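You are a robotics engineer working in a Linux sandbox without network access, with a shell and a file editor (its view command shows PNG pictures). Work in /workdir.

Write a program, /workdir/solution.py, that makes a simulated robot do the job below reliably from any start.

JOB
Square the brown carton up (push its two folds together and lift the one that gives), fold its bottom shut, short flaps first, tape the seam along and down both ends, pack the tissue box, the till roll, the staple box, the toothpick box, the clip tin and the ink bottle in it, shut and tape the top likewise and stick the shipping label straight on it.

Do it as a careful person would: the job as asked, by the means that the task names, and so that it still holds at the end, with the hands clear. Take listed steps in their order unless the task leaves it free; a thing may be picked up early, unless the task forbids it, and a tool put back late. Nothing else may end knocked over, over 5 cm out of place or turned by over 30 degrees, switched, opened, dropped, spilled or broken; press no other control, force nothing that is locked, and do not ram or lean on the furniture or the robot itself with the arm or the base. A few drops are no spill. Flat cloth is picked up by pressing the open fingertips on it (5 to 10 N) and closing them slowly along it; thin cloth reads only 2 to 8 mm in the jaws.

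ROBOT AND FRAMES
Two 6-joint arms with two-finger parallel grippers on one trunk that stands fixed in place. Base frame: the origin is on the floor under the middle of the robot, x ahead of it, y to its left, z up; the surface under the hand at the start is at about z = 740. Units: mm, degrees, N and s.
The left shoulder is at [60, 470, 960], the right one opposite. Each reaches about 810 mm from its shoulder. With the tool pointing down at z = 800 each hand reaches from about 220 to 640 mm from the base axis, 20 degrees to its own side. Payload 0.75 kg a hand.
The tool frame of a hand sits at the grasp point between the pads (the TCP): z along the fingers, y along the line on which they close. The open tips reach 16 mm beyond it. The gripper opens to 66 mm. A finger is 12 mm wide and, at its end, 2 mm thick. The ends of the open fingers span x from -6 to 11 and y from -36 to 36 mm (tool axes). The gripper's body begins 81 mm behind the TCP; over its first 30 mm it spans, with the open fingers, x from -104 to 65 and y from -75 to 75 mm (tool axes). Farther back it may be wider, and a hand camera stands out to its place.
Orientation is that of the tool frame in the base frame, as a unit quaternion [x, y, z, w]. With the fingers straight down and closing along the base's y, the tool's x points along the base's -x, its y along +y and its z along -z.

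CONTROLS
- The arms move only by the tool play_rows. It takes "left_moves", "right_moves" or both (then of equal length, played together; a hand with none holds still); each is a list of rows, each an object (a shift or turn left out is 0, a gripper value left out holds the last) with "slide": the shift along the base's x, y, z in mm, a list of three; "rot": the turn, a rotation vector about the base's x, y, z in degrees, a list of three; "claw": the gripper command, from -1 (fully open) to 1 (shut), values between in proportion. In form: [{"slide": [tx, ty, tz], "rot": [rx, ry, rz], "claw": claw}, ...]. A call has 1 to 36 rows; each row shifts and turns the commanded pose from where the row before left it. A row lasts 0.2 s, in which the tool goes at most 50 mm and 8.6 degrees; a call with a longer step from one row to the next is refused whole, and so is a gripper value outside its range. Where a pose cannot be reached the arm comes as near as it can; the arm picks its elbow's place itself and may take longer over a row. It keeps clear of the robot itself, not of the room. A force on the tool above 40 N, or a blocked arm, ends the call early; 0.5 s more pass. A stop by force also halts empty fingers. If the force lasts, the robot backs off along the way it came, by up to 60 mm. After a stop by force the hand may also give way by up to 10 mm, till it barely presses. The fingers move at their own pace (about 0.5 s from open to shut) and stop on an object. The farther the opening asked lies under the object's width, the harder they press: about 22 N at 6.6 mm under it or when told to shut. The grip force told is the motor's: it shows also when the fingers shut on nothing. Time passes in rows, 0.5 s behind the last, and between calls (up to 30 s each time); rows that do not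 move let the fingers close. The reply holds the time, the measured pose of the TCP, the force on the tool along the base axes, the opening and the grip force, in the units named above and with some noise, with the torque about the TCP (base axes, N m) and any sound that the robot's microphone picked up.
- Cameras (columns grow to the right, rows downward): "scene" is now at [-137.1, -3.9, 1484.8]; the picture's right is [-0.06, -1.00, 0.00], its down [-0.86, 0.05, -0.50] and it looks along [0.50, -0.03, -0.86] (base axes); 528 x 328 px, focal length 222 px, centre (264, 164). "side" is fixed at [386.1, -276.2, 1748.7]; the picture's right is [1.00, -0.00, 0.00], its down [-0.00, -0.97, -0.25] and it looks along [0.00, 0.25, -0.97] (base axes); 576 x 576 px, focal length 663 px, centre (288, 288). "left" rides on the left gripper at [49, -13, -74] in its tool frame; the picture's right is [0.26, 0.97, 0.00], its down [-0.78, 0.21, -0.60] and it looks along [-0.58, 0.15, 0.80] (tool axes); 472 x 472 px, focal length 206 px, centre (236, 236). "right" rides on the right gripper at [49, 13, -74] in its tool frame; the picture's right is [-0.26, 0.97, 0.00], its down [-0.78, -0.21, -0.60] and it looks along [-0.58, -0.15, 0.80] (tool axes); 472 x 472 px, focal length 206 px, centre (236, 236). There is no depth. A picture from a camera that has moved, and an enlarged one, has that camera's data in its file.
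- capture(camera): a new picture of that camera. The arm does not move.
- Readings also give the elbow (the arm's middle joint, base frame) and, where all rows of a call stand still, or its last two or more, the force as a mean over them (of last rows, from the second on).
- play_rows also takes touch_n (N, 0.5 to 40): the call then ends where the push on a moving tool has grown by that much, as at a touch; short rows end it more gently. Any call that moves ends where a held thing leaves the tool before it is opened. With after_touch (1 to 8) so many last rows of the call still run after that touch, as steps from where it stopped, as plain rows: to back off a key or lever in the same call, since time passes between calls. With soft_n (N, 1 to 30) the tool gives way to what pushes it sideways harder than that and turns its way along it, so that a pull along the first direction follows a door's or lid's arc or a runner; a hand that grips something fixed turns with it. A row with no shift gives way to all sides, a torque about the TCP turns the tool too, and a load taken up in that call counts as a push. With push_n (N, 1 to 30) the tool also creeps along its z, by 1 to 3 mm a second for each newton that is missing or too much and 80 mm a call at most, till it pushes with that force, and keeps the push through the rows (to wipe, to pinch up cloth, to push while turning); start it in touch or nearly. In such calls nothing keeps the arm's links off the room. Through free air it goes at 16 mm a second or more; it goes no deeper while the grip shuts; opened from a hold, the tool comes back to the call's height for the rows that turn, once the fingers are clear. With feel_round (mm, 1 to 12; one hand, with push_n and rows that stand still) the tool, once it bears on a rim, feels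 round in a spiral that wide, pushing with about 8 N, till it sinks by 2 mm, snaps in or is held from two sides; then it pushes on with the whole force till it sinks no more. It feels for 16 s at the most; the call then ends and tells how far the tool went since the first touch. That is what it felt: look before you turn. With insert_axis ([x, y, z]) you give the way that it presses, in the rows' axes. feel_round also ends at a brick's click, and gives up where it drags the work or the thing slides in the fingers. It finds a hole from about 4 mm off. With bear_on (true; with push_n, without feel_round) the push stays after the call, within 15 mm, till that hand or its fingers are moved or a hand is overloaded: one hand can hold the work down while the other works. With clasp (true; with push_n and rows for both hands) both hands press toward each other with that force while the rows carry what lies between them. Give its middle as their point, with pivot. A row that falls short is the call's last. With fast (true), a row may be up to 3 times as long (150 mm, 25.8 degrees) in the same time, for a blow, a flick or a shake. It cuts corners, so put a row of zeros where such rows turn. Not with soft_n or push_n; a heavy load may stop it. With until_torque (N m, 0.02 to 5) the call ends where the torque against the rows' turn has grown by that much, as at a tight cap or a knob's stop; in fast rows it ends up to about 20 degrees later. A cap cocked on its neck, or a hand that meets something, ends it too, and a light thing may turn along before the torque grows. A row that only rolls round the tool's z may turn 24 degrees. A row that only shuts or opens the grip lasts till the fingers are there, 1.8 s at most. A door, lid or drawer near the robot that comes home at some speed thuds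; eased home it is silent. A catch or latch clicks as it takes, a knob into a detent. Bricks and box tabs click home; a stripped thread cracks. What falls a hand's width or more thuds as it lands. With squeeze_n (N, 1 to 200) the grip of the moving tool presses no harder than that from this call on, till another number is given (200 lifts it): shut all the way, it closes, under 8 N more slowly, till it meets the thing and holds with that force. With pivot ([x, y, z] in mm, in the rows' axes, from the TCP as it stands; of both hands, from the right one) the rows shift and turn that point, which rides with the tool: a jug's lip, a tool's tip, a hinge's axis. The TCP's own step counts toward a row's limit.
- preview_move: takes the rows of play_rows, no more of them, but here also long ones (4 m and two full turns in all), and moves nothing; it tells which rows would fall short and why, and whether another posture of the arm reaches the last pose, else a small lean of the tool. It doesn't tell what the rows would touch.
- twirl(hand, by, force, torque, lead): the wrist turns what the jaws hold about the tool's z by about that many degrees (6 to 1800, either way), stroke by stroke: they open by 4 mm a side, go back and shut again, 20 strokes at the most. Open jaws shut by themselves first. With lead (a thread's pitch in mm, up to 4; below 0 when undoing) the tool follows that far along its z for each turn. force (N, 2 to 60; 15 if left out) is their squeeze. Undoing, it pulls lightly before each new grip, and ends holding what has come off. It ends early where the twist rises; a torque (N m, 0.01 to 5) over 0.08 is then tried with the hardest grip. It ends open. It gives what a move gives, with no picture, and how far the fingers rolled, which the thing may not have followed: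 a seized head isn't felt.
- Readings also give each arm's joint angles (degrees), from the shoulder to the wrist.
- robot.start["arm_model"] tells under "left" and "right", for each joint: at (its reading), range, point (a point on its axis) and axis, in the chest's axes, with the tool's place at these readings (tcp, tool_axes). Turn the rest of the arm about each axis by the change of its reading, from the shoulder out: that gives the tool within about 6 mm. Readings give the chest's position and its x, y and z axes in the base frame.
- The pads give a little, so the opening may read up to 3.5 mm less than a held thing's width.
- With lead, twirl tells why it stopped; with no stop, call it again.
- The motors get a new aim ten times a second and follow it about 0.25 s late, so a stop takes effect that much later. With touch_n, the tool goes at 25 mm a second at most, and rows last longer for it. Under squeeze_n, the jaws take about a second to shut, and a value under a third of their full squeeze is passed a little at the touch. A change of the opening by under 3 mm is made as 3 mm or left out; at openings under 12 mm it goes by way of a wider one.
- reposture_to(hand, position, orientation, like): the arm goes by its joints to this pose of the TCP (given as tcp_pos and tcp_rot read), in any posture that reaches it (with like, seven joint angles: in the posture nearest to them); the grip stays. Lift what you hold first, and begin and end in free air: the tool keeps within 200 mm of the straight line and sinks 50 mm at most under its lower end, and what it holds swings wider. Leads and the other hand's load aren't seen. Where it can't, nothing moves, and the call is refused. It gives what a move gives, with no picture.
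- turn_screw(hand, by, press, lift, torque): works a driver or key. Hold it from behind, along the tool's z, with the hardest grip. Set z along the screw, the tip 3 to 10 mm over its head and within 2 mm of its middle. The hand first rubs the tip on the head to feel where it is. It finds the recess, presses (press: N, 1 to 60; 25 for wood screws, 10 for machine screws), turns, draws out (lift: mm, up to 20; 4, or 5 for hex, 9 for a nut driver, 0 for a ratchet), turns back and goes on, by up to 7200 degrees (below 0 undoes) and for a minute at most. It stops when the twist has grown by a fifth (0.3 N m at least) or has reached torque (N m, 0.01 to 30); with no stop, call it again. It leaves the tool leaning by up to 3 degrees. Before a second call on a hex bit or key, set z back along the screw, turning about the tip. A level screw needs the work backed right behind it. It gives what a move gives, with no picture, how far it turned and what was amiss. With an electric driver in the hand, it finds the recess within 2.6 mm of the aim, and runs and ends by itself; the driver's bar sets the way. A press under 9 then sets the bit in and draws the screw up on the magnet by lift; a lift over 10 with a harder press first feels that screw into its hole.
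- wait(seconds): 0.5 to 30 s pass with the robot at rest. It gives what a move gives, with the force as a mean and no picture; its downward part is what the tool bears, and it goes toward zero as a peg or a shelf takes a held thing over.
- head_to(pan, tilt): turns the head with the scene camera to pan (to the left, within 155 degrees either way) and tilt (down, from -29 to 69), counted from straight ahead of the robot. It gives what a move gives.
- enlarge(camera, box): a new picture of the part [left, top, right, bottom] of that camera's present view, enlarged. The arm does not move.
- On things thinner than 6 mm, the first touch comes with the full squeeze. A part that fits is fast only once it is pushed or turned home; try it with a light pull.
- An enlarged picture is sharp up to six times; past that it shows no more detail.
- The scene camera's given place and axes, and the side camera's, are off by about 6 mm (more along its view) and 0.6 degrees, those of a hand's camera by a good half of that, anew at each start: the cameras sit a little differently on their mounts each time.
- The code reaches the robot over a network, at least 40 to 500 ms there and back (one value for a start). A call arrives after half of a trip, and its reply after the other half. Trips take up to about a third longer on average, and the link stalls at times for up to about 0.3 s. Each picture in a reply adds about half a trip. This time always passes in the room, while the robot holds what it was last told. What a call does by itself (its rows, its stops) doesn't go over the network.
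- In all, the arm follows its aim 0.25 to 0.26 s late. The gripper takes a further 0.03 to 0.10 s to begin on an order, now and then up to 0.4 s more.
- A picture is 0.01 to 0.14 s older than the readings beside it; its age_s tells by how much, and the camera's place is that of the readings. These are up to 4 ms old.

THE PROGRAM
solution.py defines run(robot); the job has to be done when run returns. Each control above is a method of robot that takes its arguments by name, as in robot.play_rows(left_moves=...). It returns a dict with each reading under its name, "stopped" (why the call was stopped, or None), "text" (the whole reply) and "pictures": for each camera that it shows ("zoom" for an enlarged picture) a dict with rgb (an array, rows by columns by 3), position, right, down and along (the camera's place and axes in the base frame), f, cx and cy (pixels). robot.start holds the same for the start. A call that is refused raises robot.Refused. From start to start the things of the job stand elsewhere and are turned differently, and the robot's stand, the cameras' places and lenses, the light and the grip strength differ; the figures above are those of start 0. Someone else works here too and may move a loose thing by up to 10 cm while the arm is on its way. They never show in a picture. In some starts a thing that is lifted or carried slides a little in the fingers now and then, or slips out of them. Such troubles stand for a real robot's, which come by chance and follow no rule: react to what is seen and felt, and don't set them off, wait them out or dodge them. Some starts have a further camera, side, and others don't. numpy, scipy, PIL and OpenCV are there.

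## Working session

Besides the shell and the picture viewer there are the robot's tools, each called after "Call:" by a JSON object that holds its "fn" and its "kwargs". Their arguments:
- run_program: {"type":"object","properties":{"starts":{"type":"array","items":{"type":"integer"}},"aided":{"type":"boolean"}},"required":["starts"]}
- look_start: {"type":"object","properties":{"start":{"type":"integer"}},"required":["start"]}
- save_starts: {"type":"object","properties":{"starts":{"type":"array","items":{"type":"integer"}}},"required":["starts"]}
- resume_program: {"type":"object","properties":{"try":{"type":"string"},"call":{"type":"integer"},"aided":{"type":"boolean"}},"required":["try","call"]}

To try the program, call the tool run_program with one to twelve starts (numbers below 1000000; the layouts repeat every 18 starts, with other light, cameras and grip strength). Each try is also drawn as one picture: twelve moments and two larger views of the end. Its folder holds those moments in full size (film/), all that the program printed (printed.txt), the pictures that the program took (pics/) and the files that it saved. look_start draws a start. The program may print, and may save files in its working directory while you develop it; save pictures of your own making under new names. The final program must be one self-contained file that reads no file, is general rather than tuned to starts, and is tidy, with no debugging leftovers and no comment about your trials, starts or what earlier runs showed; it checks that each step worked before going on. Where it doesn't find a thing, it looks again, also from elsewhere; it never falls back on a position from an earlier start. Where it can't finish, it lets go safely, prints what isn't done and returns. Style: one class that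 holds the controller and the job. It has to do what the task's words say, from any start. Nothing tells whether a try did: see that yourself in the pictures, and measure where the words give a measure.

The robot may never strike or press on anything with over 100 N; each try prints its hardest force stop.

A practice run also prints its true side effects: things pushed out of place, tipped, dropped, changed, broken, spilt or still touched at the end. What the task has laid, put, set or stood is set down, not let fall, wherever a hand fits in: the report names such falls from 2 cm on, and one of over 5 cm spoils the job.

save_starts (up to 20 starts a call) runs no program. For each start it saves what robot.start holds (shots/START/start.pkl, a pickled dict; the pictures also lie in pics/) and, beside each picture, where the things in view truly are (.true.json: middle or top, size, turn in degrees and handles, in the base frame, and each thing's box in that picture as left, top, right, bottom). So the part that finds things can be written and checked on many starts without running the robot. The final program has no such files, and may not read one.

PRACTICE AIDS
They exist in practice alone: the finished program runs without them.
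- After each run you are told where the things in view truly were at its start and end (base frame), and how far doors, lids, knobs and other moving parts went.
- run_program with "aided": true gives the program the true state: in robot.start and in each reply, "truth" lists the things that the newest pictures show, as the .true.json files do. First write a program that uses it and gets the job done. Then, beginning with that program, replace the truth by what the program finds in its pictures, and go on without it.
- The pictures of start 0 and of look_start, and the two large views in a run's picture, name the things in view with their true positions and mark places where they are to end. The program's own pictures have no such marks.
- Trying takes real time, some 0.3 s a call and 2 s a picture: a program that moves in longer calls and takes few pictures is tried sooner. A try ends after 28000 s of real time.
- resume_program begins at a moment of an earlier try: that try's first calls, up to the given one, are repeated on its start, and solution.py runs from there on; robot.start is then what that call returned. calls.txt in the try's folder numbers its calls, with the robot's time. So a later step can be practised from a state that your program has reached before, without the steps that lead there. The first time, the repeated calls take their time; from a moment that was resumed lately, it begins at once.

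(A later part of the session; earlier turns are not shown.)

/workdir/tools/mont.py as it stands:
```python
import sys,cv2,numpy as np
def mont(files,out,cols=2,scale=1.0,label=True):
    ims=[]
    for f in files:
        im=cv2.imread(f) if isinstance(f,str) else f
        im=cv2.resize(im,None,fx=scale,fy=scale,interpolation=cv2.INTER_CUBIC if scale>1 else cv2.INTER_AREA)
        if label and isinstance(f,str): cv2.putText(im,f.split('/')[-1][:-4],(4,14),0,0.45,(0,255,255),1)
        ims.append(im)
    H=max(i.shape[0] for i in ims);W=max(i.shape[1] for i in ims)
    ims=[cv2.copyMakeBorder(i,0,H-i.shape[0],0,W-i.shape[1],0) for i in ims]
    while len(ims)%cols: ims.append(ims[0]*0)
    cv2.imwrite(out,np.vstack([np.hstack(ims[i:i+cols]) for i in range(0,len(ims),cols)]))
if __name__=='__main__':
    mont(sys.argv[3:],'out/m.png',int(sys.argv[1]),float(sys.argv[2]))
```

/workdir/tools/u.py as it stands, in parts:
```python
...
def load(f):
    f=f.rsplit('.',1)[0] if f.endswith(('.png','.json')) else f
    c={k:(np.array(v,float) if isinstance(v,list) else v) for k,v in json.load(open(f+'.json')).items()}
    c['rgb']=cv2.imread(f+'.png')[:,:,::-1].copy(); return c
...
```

```bash
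cd /workdir; mkdir -p src; cat > src/a_math.py <<'E'
import math

import cv2
import numpy as np
from scipy.ndimage import gaussian_filter1d, map_coordinates
from scipy.optimize import least_squares
from scipy.spatial.transform import Rotation

HANDS = ("left", "right")
TABLE = 740.0
TIP = 16.0


def vec(*v):
    return np.array(v, float)


X, Y, Z = np.eye(3)
DOWN = np.diag([-1.0, 1.0, -1.0])


def norm(v):
    return float(np.linalg.norm(v))


def unit(v):
    return np.asarray(v, float) / np.linalg.norm(v)


def cos(a):
    return math.cos(math.radians(a))


def sin(a):
    return math.sin(math.radians(a))


def heading(v):
    return math.degrees(math.atan2(v[1], v[0]))


def wrap(a, period=360.0):
    return (a + period / 2) % period - period / 2


def turn(v):
    """Rotation matrix of a rotation vector in degrees."""
    return cv2.Rodrigues(np.radians(np.asarray(v, float)))[0]


def turn_of(R):
    return np.degrees(Rotation.from_matrix(R).as_rotvec())


def Rx(a):
    c, s = cos(a), sin(a)
    return np.array([[1, 0, 0], [0, c, -s], [0, s, c]])


def Ry(a):
    c, s = cos(a), sin(a)
    return np.array([[c, 0, s], [0, 1, 0], [-s, 0, c]])


def Rz(a):
    c, s = cos(a), sin(a)
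    return np.array([[c, -s, 0], [s, c, 0], [0, 0, 1]])


def axes(z, y):
    """The frame with this z axis whose y axis is nearest to y."""
    z = unit(z)
    y = unit(y - z * (y @ z))
    return np.column_stack([np.cross(y, z), y, z])


# Arm kinematics. A posture is the six moving joints in degrees.

UPPER = math.hypot(60, 300)
UPPER_BEND = math.degrees(math.atan2(60, 300))
FORE = 300.0
PALM = 199.7
JOINT_RANGE = np.array([[-175, 175], [-104, 70], [2, 178], [-175, 175], [-105, 126], [-175, 175]], float)
JOINT_FRICTION = vec(0.22, 0.55, 0.42, 0.3, 0.14, 0.28)


def side(hand):
    return 1 if hand == "right" else -1


def shoulder(hand):
    return vec(60, -470 * side(hand), 960)


def chain(hand, q):
    """Elbow, wrist, TCP and tool axes of a posture."""
    g = side(hand)
    waist = Rz(g * q[0])
    elbow = shoulder(hand) + waist @ Ry(q[1]) @ vec(60, 0, 300)
    fore = waist @ Ry(q[1] + q[2] - 90)
    wrist = elbow + fore[:, 0] * FORE
    R = fore @ Rx(g * q[3]) @ Ry(q[4]) @ Rx(g * q[5]) @ Ry(90)
    return elbow, wrist, wrist + R[:, 2] * PALM, R


def forward(hand, q):
    return chain(hand, q)[2:]


def inverse(hand, p, R, near=None):
    """The posture for a tool pose (the one nearest to near), or None out of reach."""
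    g = side(hand)
    d = p - R[:, 2] * PALM - shoulder(hand)
    span = norm(d)
    if not 20 < span < UPPER + FORE - 0.5:
        return None
    lift = math.degrees(math.acos((UPPER ** 2 + span ** 2 - FORE ** 2) / (2 * UPPER * span)))
    bend = 180 - math.degrees(math.acos((UPPER ** 2 + FORE ** 2 - span ** 2) / (2 * UPPER * FORE)))
    q1 = math.degrees(math.atan2(math.hypot(d[0], d[1]), d[2])) - lift - UPPER_BEND
    q2 = bend + UPPER_BEND
    M = (Rz(heading(d)) @ Ry(q1 + q2 - 90)).T @ R @ Ry(-90)
    q = vec(g * heading(d), q1, q2, g * heading((-M[2, 0], M[1, 0])),
            math.degrees(math.acos(max(-1, min(1, M[0, 0])))), g * heading((M[0, 2], M[0, 1])))
    if near is None:
        return q
    both = [q, q * (1, 1, 1, 1, -1, 1) + (0, 0, 0, 180, 0, 180)]
    return min((near + wrap(c - near) for c in both), key=lambda c: np.abs(c - near).sum())


def margin(q):
    """Degrees that are left to the nearest joint limit."""
    return -99.0 if q is None else float(min((q - JOINT_RANGE[:, 0]).min(), (JOINT_RANGE[:, 1] - q).min()))


def sag(hand, q):
    """How far the soft joints give under the arm's own weight."""
    elbow, wrist, tcp, _ = chain(hand, q)
    out = Rz(side(hand) * q[0])[:, 0]
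    e, w, t = ((p - shoulder(hand)) @ out for p in (elbow, wrist, tcp))
    return vec(0, (e + 1.2 * w + 0.8 * t) * 0.95e-3, (1.2 * (w - e) + 0.8 * (t - e)) * 0.92e-3, 0, 0, 0)


class Trouble(Exception):
    """A step of the job cannot be done."""
E
cat > src/b_core.py <<'E'
class Core:
    def __init__(self, robot):
        self.robot = robot
        self.last = robot.start
        self.zero = {h: np.zeros(6) for h in HANDS}
        self.mount = {h: np.zeros(6) for h in HANDS}
        self.aim, self.goal, self.posture, self.lag, self.trim = {}, {}, {}, {}, {}
        for h in HANDS:
            self.resync(h)

    # ---- motion ----

    def call(self, name, **args):
        reply = getattr(self.robot, name)(**args)
        if "left_tcp_pos" in reply:
            self.last = reply
        return reply

    def joints(self, h):
        """The true posture: the readings put right by the calibration."""
        return np.delete(np.array(self.last[h + "_joint angles"], float), 2) + self.zero[h]

    def pose(self, h):
        return forward(h, self.joints(h))

    def force(self, h):
        return np.array(self.last[h + "_wrist_force"], float)

    def opening(self, h):
        return float(self.last[h + "_opening"])

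    def resync(self, h):
        """Take the arm's command to be where it stands."""
        q = self.joints(h)
        self.posture[h], self.goal[h] = q, forward(h, q)
        self.lag[h], self.trim[h] = np.zeros(6), np.zeros(6)
        self.aim[h] = forward(h, q - self.zero[h] - sag(h, q))

    def row_to(self, h, q):
        """The step of the command that brings the arm to a true posture."""
        self.lag[h] = np.clip(self.lag[h] + 1.5 * (q - self.posture[h]), -JOINT_FRICTION, JOINT_FRICTION)
        self.posture[h] = q
        p, R = forward(h, q - self.zero[h] - sag(h, q) + self.lag[h] + self.trim[h])
        slide, rot = p - self.aim[h][0], turn_of(R @ self.aim[h][1].T)
        k = min(1.0, 49.5 / max(norm(slide), 1e-9), 8.5 / max(norm(rot), 1e-9))
        self.aim[h] = (self.aim[h][0] + k * slide, turn(k * rot) @ self.aim[h][1])
        return {"slide": (k * slide).tolist(), "rot": (k * rot).tolist()}

    def play(self, postures, claw=None, hold=0, **options):
        """Runs through lists of postures, one a row; tells why it was stopped, if it was."""
        count = len(next(iter(postures.values())))
        postures = {h: list(qs) + [qs[-1]] * hold for h, qs in postures.items()}
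        for first in range(0, count + hold, 36):
            rows = {h: [self.row_to(h, q) for q in qs[first:first + 36]] for h, qs in postures.items()}
            for h, value in (claw or {}).items():
                rows[h][0]["claw"] = value
            reply = self.call("play_rows", **{h + "_moves": r for h, r in rows.items()}, **options)
            if reply["stopped"]:
                for h in postures:
                    self.resync(h)
                return reply["stopped"]
        for h in postures:
            self.goal[h] = forward(h, self.posture[h])
        return None

    def trace(self, paths, step=25.0, swing=6.0):
        """Postures along straight lines through lists of tool poses."""
        at = {h: self.goal[h] for h in paths}
        out = {h: [self.posture[h]] for h in paths}
        for poses in zip(*paths.values()):
            legs = {h: (p - at[h][0], turn_of(R @ at[h][1].T)) for h, (p, R) in zip(paths, poses)}
            n = math.ceil(max(1e-3, *(max(norm(d) / step, norm(r) / swing) for d, r in legs.values())))
            for h, (d, r) in legs.items():
                for k in range(1, n + 1):
                    q = inverse(h, at[h][0] + d * k / n, turn(r * k / n) @ at[h][1], out[h][-1])
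                    if margin(q) < -1:
                        raise Trouble(f"the {h} arm does not reach {np.round(at[h][0] + d * k / n)}")
                    out[h].append(q)
            at = dict(zip(paths, poses))
        return {h: qs[1:] for h, qs in out.items()}

    def follow(self, paths, step=25.0, swing=6.0, **options):
        return self.play(self.trace(paths, step, swing), **options)

    def move(self, h, p=None, R=None, claw=None, **options):
        pose = (self.goal[h][0] if p is None else p, self.goal[h][1] if R is None else R)
        return self.follow({h: [pose]}, claw=None if claw is None else {h: claw}, **options)

    def shift(self, h, d, **options):
        return self.move(h, self.goal[h][0] + d, **options)

    def grip(self, h, opening, **options):
        """Sets the jaws to an opening in mm."""
        self.play({h: [self.posture[h]]}, claw={h: 1 - 2 * min(opening, 66) / 66}, hold=2, **options)
        return self.opening(h)

    def settle(self, *hands, within=1.5, tries=3):
        """In free air, corrects the command till the tool stands at its goal."""
        for _ in range(tries):
            off = [h for h in hands if norm(self.pose(h)[0] - self.goal[h][0]) > within]
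            if not off:
                break
            for h in off:
                miss = self.posture[h] - self.joints(h)
                lag = np.where(np.abs(miss) > 0.12, 0.8 * np.sign(miss) * JOINT_FRICTION, self.lag[h])
                self.trim[h] = np.clip(self.trim[h] + 0.8 * miss, -6, 6)
                self.lag[h] = lag
            self.play({h: [self.posture[h]] for h in off})

    def swing_to(self, targets, **options):
        """Takes arms through free air to postures, by their joints."""
        n = 1
        for h, q in targets.items():
            way = [forward(h, self.posture[h] + (q - self.posture[h]) * k / 8) for k in range(9)]
            for (p0, R0), (p1, R1) in zip(way, way[1:]):
                n = max(n, math.ceil(8 * max(norm(p1 - p0) / 40, norm(turn_of(R1 @ R0.T)) / 7.5)))
        return self.play({h: [self.posture[h] + (q - self.posture[h]) * k / n for k in range(1, n + 1)]
                          for h, q in targets.items()}, **options)
E
cat > src/dev.py <<'E'
import builtins, pickle, base64, json
np.set_printoptions(precision=1,suppress=True,linewidth=200)
_log=open('log.txt','w')
def print(*a,**k): builtins.print(*a,file=_log,flush=True,**k)
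A=vec
def proj(c,P):
    d=np.asarray(P,float)-c['position']; z=d@np.asarray(c['along'])
    return np.stack([c['cx']+c['f']*(d@np.asarray(c['right']))/z,c['cy']+c['f']*(d@np.asarray(c['down']))/z],-1)
class Dev(Core):
    n=0
    def __init__(s,robot,state=None):
        s.reply=robot.start; super().__init__(robot); s.known={}
        if state: s.__dict__.update(pickle.loads(base64.b64decode(state)))
    def call(s,name,**k):
        r=super().call(name,**k); s.n+=1; s.reply=r
        if r.get('stopped'): print('   STOP',r['stopped'])
        if 'sound' in r.get('text',''): print('   SOUND',[l for l in r['text'].split('\n') if 'sound' in l])
        for t in r.get('truth',[]): s.known[t['name']]=t
        return r
    def save(s,tag=''):
        pickle.dump({k:v for k,v in s.__dict__.items() if k not in('robot','reply')}|{'last':{k:v for k,v in s.last.items() if k!='pictures'}},open(f'ck_{s.n}.pkl','wb')); print('CHECKPOINT',s.n,tag)
    def cal0(s):
        s.zero={'right':A(-.9,.3,-.1,.9,1,2.5),'left':A(-.4,.7,-.9,.2,1.4,-2.9)}
        for h in HANDS: s.resync(h)
    def show(s,tag='',hs=HANDS):
        o=f'[{s.n}] {tag}'
        for h in hs:
            p,R=s.pose(h); gp,gR=s.goal[h]
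            o+=f' | {h[0]} e={p-gp} r={norm(turn_of(R@gR.T)):.1f} F={s.force(h).round().astype(int)} op={s.opening(h):.0f}'
        print(o)
    def thing(s,name):
        for t in s.reply.get('truth',[]):
            if t['name']==name: return t
        return s.known.get(name)
    def cs(s):
        T={t['name']:t for t in s.reply.get('truth',[])}; o=''
        for n in('brown carton','brown carton inside'):
            if n in T: t=T[n]; o+=f"{n[12:15]}{t.get('centre',t.get('top'))} yaw={t['yaw']} tilt={t.get('tilt')} "
        for n,t in sorted(T.items()):
            if 'now' in t: o+=''.join(w[0].upper() if i==0 else w[0] for i,w in enumerate(n.split()[2:4]))+f"={t['now']:.0f} "
        print('      ',o)
    def gs(s):
        t=s.thing('red tape gun'); print('       gun',t and {k:v for k,v in t.items() if k not in('name','box')})
    def cap(s,c): return s.call('capture',camera=c)['pictures'][c]
    def zoom(s,c,box): return s.call('enlarge',camera=c,box=[int(b) for b in box])['pictures']['zoom']
    def camnow(s,h):
        p,R=s.pose(h); g=side(h)
        return dict(position=p+R@A(49,13*g,-74),right=R@unit([-.26*g,.97,0]),down=R@unit([-.78,-.21*g,-.6]),along=R@unit([-.58,-.15*g,.8]),f=205.5,cx=236,cy=236)
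    def zoomat(s,c,P,mm):
        if c in HANDS: cam=s.camnow(c)
        else:
            key=(c,tuple(np.round(np.array(s.last['head pan, tilt'])/2))) if c=='scene' else c
            if key not in s.known: s.known[key]={k:v for k,v in s.cap(c).items() if k!='rgb'}
            cam=s.known[key]
        u,v=proj(cam,P); W,H=2*cam['cx'],2*cam['cy']; half=min(H/2,cam['f']*mm/((P-cam['position'])@cam['along'])); hx=half*W/H
        u=np.clip(u,hx,W-hx); v=np.clip(v,half,H-half)
        return s.zoom(c,[u-hx,v-half,u+hx,v+half])
E
cat > b.sh <<'E'
#!/bin/bash
# b.sh exp.py [checkpoint.pkl]
cd /workdir; cat src/a_math.py src/b_core.py src/dev.py > solution.py
if [ -n "$2" ]; then echo "STATE='$(base64 -w0 $2)'" >> solution.py; else echo "STATE=None" >> solution.py; fi
cat $1 >> solution.py; python3 -m py_compile solution.py
E
chmod +x b.sh
cat > e.py <<'E'
def run(robot):
    b=Dev(robot); b.cal0()
    t=b.thing('brown carton'); O=A(*t['centre'][:2],740); C=Rz(t['yaw']); u,v=C[:,0],C[:,1]
    W=lambda a,c,z: O+C@A(a,c,z)
    RL=axes(-Z+.3*u,v); RR=axes(-Z,-v)
    tip=lambda R,p:(p-R[:,2]*TIP,R)
    b.call('head_to',pan=-5,tilt=50)
    b.follow({'left':[tip(RL,W(-120,0,160))],'right':[tip(RR,W(282,0,160))]},step=40,swing=7.5); b.show()
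    b.follow({'left':[tip(RL,W(-120,0,20))],'right':[tip(RR,W(282,0,20))]}); b.show(); b.settle(*HANDS); b.show()
    b.cap('side')
    b.follow({'left':[tip(RL,W(-120,0,4))],'right':[tip(RR,W(282,0,4))]}); b.show(); b.settle(*HANDS); b.show()
    b.follow({'left':[tip(RL,W(-109,0,3))],'right':[tip(RR,W(273,0,3))]}); b.show(); b.cs()
    b.move('right',*tip(RR,W(262,0,3))); b.show(); b.cs(); b.save()
    for a in (5,10,15,20,30,40):
        b.move('right',*tip(RR,W(105+160*cos(a)-3,0,160*sin(a)-3))); b.show(f'a={a}'); b.cs()
    b.cap('scene'); b.cs(); b.cap('right'); b.cap('left'); b.save()
E
./b.sh e.py
```

```text
(no output)
```

Call:
{"fn": "run_program", "kwargs": {"starts": [0], "aided": true}}

```text
start 0: the program ran to its end; ended at 24 s after 21 calls; force stops 0; side effects: tc carton left is still touched; picture: runs/009_start0/film.png
truly, at the start (base frame, mm): brown carton middle [420.0, -77.0, 742.0], turned -102.0 degrees; tissue box middle [375.0, 215.0, 768.0], turned 78.0 degrees; brown carton inside top [376.0, -68.0, 823.0], turned -102.0 degrees; till roll middle [528.0, 184.0, 776.0], turned -12.0 degrees; staple box middle [355.0, 120.0, 761.0], turned 78.0 degrees; toothpick box middle [508.0, 88.0, 763.0], turned 78.0 degrees; clip tin middle [432.0, 104.0, 762.0], turned -12.0 degrees; ink bottle middle [451.0, 199.0, 779.0], turned -12.0 degrees; shipping label middle [474.0, 312.0, 823.0], turned -12.0 degrees; goods board middle [458.0, 233.0, 744.0], turned -12.0 degrees; label feeder middle [479.0, 337.0, 785.0], turned -12.0 degrees; brown carton left bottom flap middle [340.0, -34.0, 748.0], turned to 0.0 degrees (shut 90.0, open 0.0); brown carton front bottom flap middle [331.0, -58.0, 742.0], turned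 to 0.0 degrees (shut 90.0, open 0.0); brown carton back bottom flap middle [297.0, -214.0, 751.0], turned to 0.0 degrees (shut 90.0, open 0.0); brown carton left wall middle [425.0, -52.0, 748.0], turned to 2.0 degrees (shut 90.0, open 0.0); brown carton back wall middle [386.0, -233.0, 751.0], turned to 178.0 degrees (shut 90.0, open 0.0)
truly, at the end (base frame, mm): brown carton middle [424.0, -70.0, 742.0], turned -102.0 degrees; tissue box middle [375.0, 215.0, 768.0], turned 78.0 degrees; brown carton inside top [380.0, -60.0, 823.0], turned -102.0 degrees; till roll middle [528.0, 184.0, 776.0], turned -12.0 degrees; staple box middle [355.0, 120.0, 761.0], turned 78.0 degrees; toothpick box middle [508.0, 88.0, 763.0], turned 78.0 degrees; clip tin middle [432.0, 104.0, 762.0], turned -12.0 degrees; ink bottle middle [451.0, 199.0, 779.0], turned -12.0 degrees; shipping label middle [474.0, 312.0, 823.0], turned -12.0 degrees; brown carton left wall middle [429.0, -45.0, 748.0], turned to 2.0 degrees (shut 90.0, open 0.0); brown carton left top flap middle [515.0, -63.0, 748.0], turned to 0.1 degrees (shut 90.0, open 0.0); brown carton right wall middle [386.0, -251.0, 745.0], turned to 2.0 degrees (shut 90.0, open 0.0); brown carton left bottom flap middle [344.0, -27.0, 748.0], turned to 0.1 degrees (shut 90.0, open 0.0); brown carton back wall middle [391.0, -226.0, 751.0], turned to 178.0 degrees (shut 90.0, open 0.0); brown carton front top flap middle [513.0, -88.0, 742.0], turned to 0.0 degrees (shut 90.0, open 0.0); brown carton front bottom flap middle [335.0, -51.0, 742.0], turned to 0.0 degrees (shut 90.0, open 0.0)
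truly, parts that move: brown carton left bottom flap turns from 90 (shut) to 0 (open) degrees: 0 at the start, 0 to 0.1 on the way, 0.1 at the end; brown carton front bottom flap turns from 90 (shut) to 0 (open) degrees: 0 at the start, 0 to 0 on the way, 0 at the end; brown carton back bottom flap turns from 90 (shut) to 0 (open) degrees: 0 at the start, 0 to 0.4 on the way, 0.4 at the end; brown carton left wall turns from 90 (shut) to 0 (open) degrees: 2 at the start, 2 to 2 on the way, 2 at the end; brown carton back wall turns from 90 (shut) to 0 (open) degrees: 178 at the start, 178 to 178 on the way, 178 at the end; brown carton left top flap turns from 90 (shut) to 0 (open) degrees: 0 at the start, 0 to 0.1 on the way, 0.1 at the end; brown carton back top flap turns from 90 (shut) to 0 (open) degrees: 0 at the start, 0 to 0.4 on the way, 0.4 at the end; brown carton front top flap turns from 90 (shut) to 0 (open) degrees: 0 at the start, 0 to 0 on the way, 0 at the end
```

```bash
cd /workdir; cat > v.sh <<'E'
#!/bin/bash
# v.sh n cols scale : log + last n pics of the newest run
cd /workdir; R=$(ls -d runs/* | tail -1); echo $R; cut -c1-190 $R/log.txt | tail -${4:-70}; grep -A12 Traceback $R/printed.txt
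python3 tools/mont.py ${2:-3} ${3:-1} $(ls $R/pics/*.png | tail -${1:-3})
E
chmod +x v.sh; ./v.sh 3 3 1
```

```text
runs/009_start0
[2]  | l e=[-1.4 -1.3  0.9] r=0.2 F=[-11   9  -2] op=66 | r e=[ 1.1 -0.7 -1.6] r=0.7 F=[1 2 3] op=66
[3]  | l e=[-1.1 -1.5  1.6] r=0.2 F=[ 0 -2  3] op=66 | r e=[ 0.  -1.7 -0.8] r=0.2 F=[2 0 2] op=66
[5]  | l e=[ 0.6 -0.9  0.7] r=0.2 F=[-7  6  3] op=66 | r e=[-1.  -0.1 -0.3] r=0.2 F=[ 4  1 -6] op=66
[7]  | l e=[ 1.  -1.4  1.7] r=0.3 F=[-6  4  3] op=66 | r e=[0.6 0.4 0.8] r=0.5 F=[0 1 3] op=66
[10]  | l e=[ 0.3  2.6 -2.6] r=0.5 F=[ 2  0 -4] op=66 | r e=[ 0.1 -0.4 -0.3] r=0.7 F=[-1 -2  2] op=66
[11]  | l e=[2.4 1.2 2.9] r=0.6 F=[-10  10   3] op=66 | r e=[1.2 1.  0.8] r=0.5 F=[-5 -3  3] op=66
       [420.0, -77.0, 742.0] yaw=-102.0 tilt=0  in[376.0, -67.0, 824.0] yaw=-102.0 tilt=None Bt=0 Bw=178 Lb=0 Lt=0 Lw=2 
[12]  | l e=[2.6 1.7 2.2] r=0.7 F=[-8  9  3] op=66 | r e=[ 1.4 -5.3  0.4] r=0.6 F=[-6 -7  6] op=66
       [421.0, -73.0, 742.0] yaw=-102.0 tilt=0  in[377.0, -63.0, 824.0] yaw=-102.0 tilt=None Bt=0 Bw=178 Lb=0 Lt=0 Lw=2 
CHECKPOINT 12 
[13] a=5 | l e=[2.5 2.2 2.1] r=0.8 F=[-7 10  4] op=66 | r e=[ 0.7 -5.4 -0.8] r=0.7 F=[ 0 -3 -5] op=66
       [421.0, -72.0, 744.0] yaw=-102.0 tilt=1  in[378.0, -61.0, 825.0] yaw=-102.0 tilt=None Bt=0 Bw=178 Lb=0 Lt=0 Lw=2 
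[14] a=10 | l e=[2.5 2.2 2.1] r=0.8 F=[-7 10  4] op=66 | r e=[-0.  -5.7 -1.5] r=0.5 F=[ 0 -5 -6] op=66
       [421.0, -72.0, 747.0] yaw=-102.0 tilt=3  in[378.0, -58.0, 829.0] yaw=-102.0 tilt=None Bt=0 Bw=178 Lb=0 Lt=0 Lw=2 
[15] a=15 | l e=[3.3 2.8 2.1] r=0.8 F=[-8 10  4] op=66 | r e=[ 1.3 -6.6 -1.7] r=0.6 F=[-1 -6 -6] op=66
       [422.0, -71.0, 751.0] yaw=-102.0 tilt=5  in[380.0, -55.0, 832.0] yaw=-102.0 tilt=None Bt=0 Bw=178 Ft=0 Lb=0 Lt=0 Lw=2 
[16] a=20 | l e=[3. 3. 2.] r=0.8 F=[-7 11  5] op=66 | r e=[ 0.6 -8.8 -2. ] r=0.8 F=[-1 -6 -5] op=66
       [422.0, -70.0, 755.0] yaw=-102.0 tilt=7  in[381.0, -51.0, 836.0] yaw=-102.0 tilt=None Bt=0 Bw=178 Ft=0 Lb=0 Lt=0 Lw=2 
[17] a=30 | l e=[5.2 3.8 2.6] r=0.7 F=[-6  8  3] op=66 | r e=[ 1.4 -4.4  0. ] r=0.6 F=[ 0  0 -4] op=66
       [424.0, -69.0, 742.0] yaw=-102.0 tilt=0  in[380.0, -60.0, 823.0] yaw=-102.0 tilt=None Bt=0 Bw=178 Fb=0 Ft=0 Lb=0 Lt=0 Lw=2 
[18] a=40 | l e=[5.2 3.8 2.6] r=0.7 F=[-7  7  2] op=66 | r e=[ 0.2 -0.4  0.9] r=0.8 F=[ 1 -1 -5] op=66
       [424.0, -70.0, 742.0] yaw=-102.0 tilt=0  in[380.0, -60.0, 823.0] yaw=-102.0 tilt=None Bb=0 Bw=178 Fb=0 Ft=0 Lb=0 Lt=0 Lw=2 
       [424.0, -70.0, 742.0] yaw=-102.0 tilt=0  in[380.0, -60.0, 823.0] yaw=-102.0 tilt=None Bb=0 Bw=178 Fb=0 Ft=0 Lb=0 Lt=0 Lw=2 
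CHECKPOINT 21 
```

View /workdir/out/m.png

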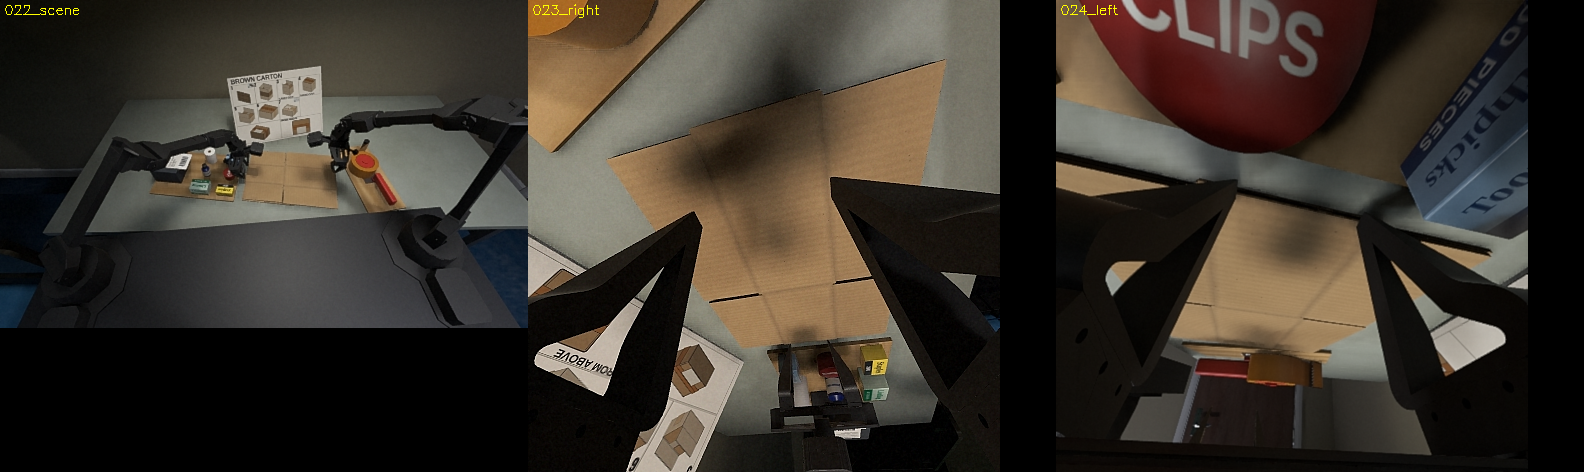

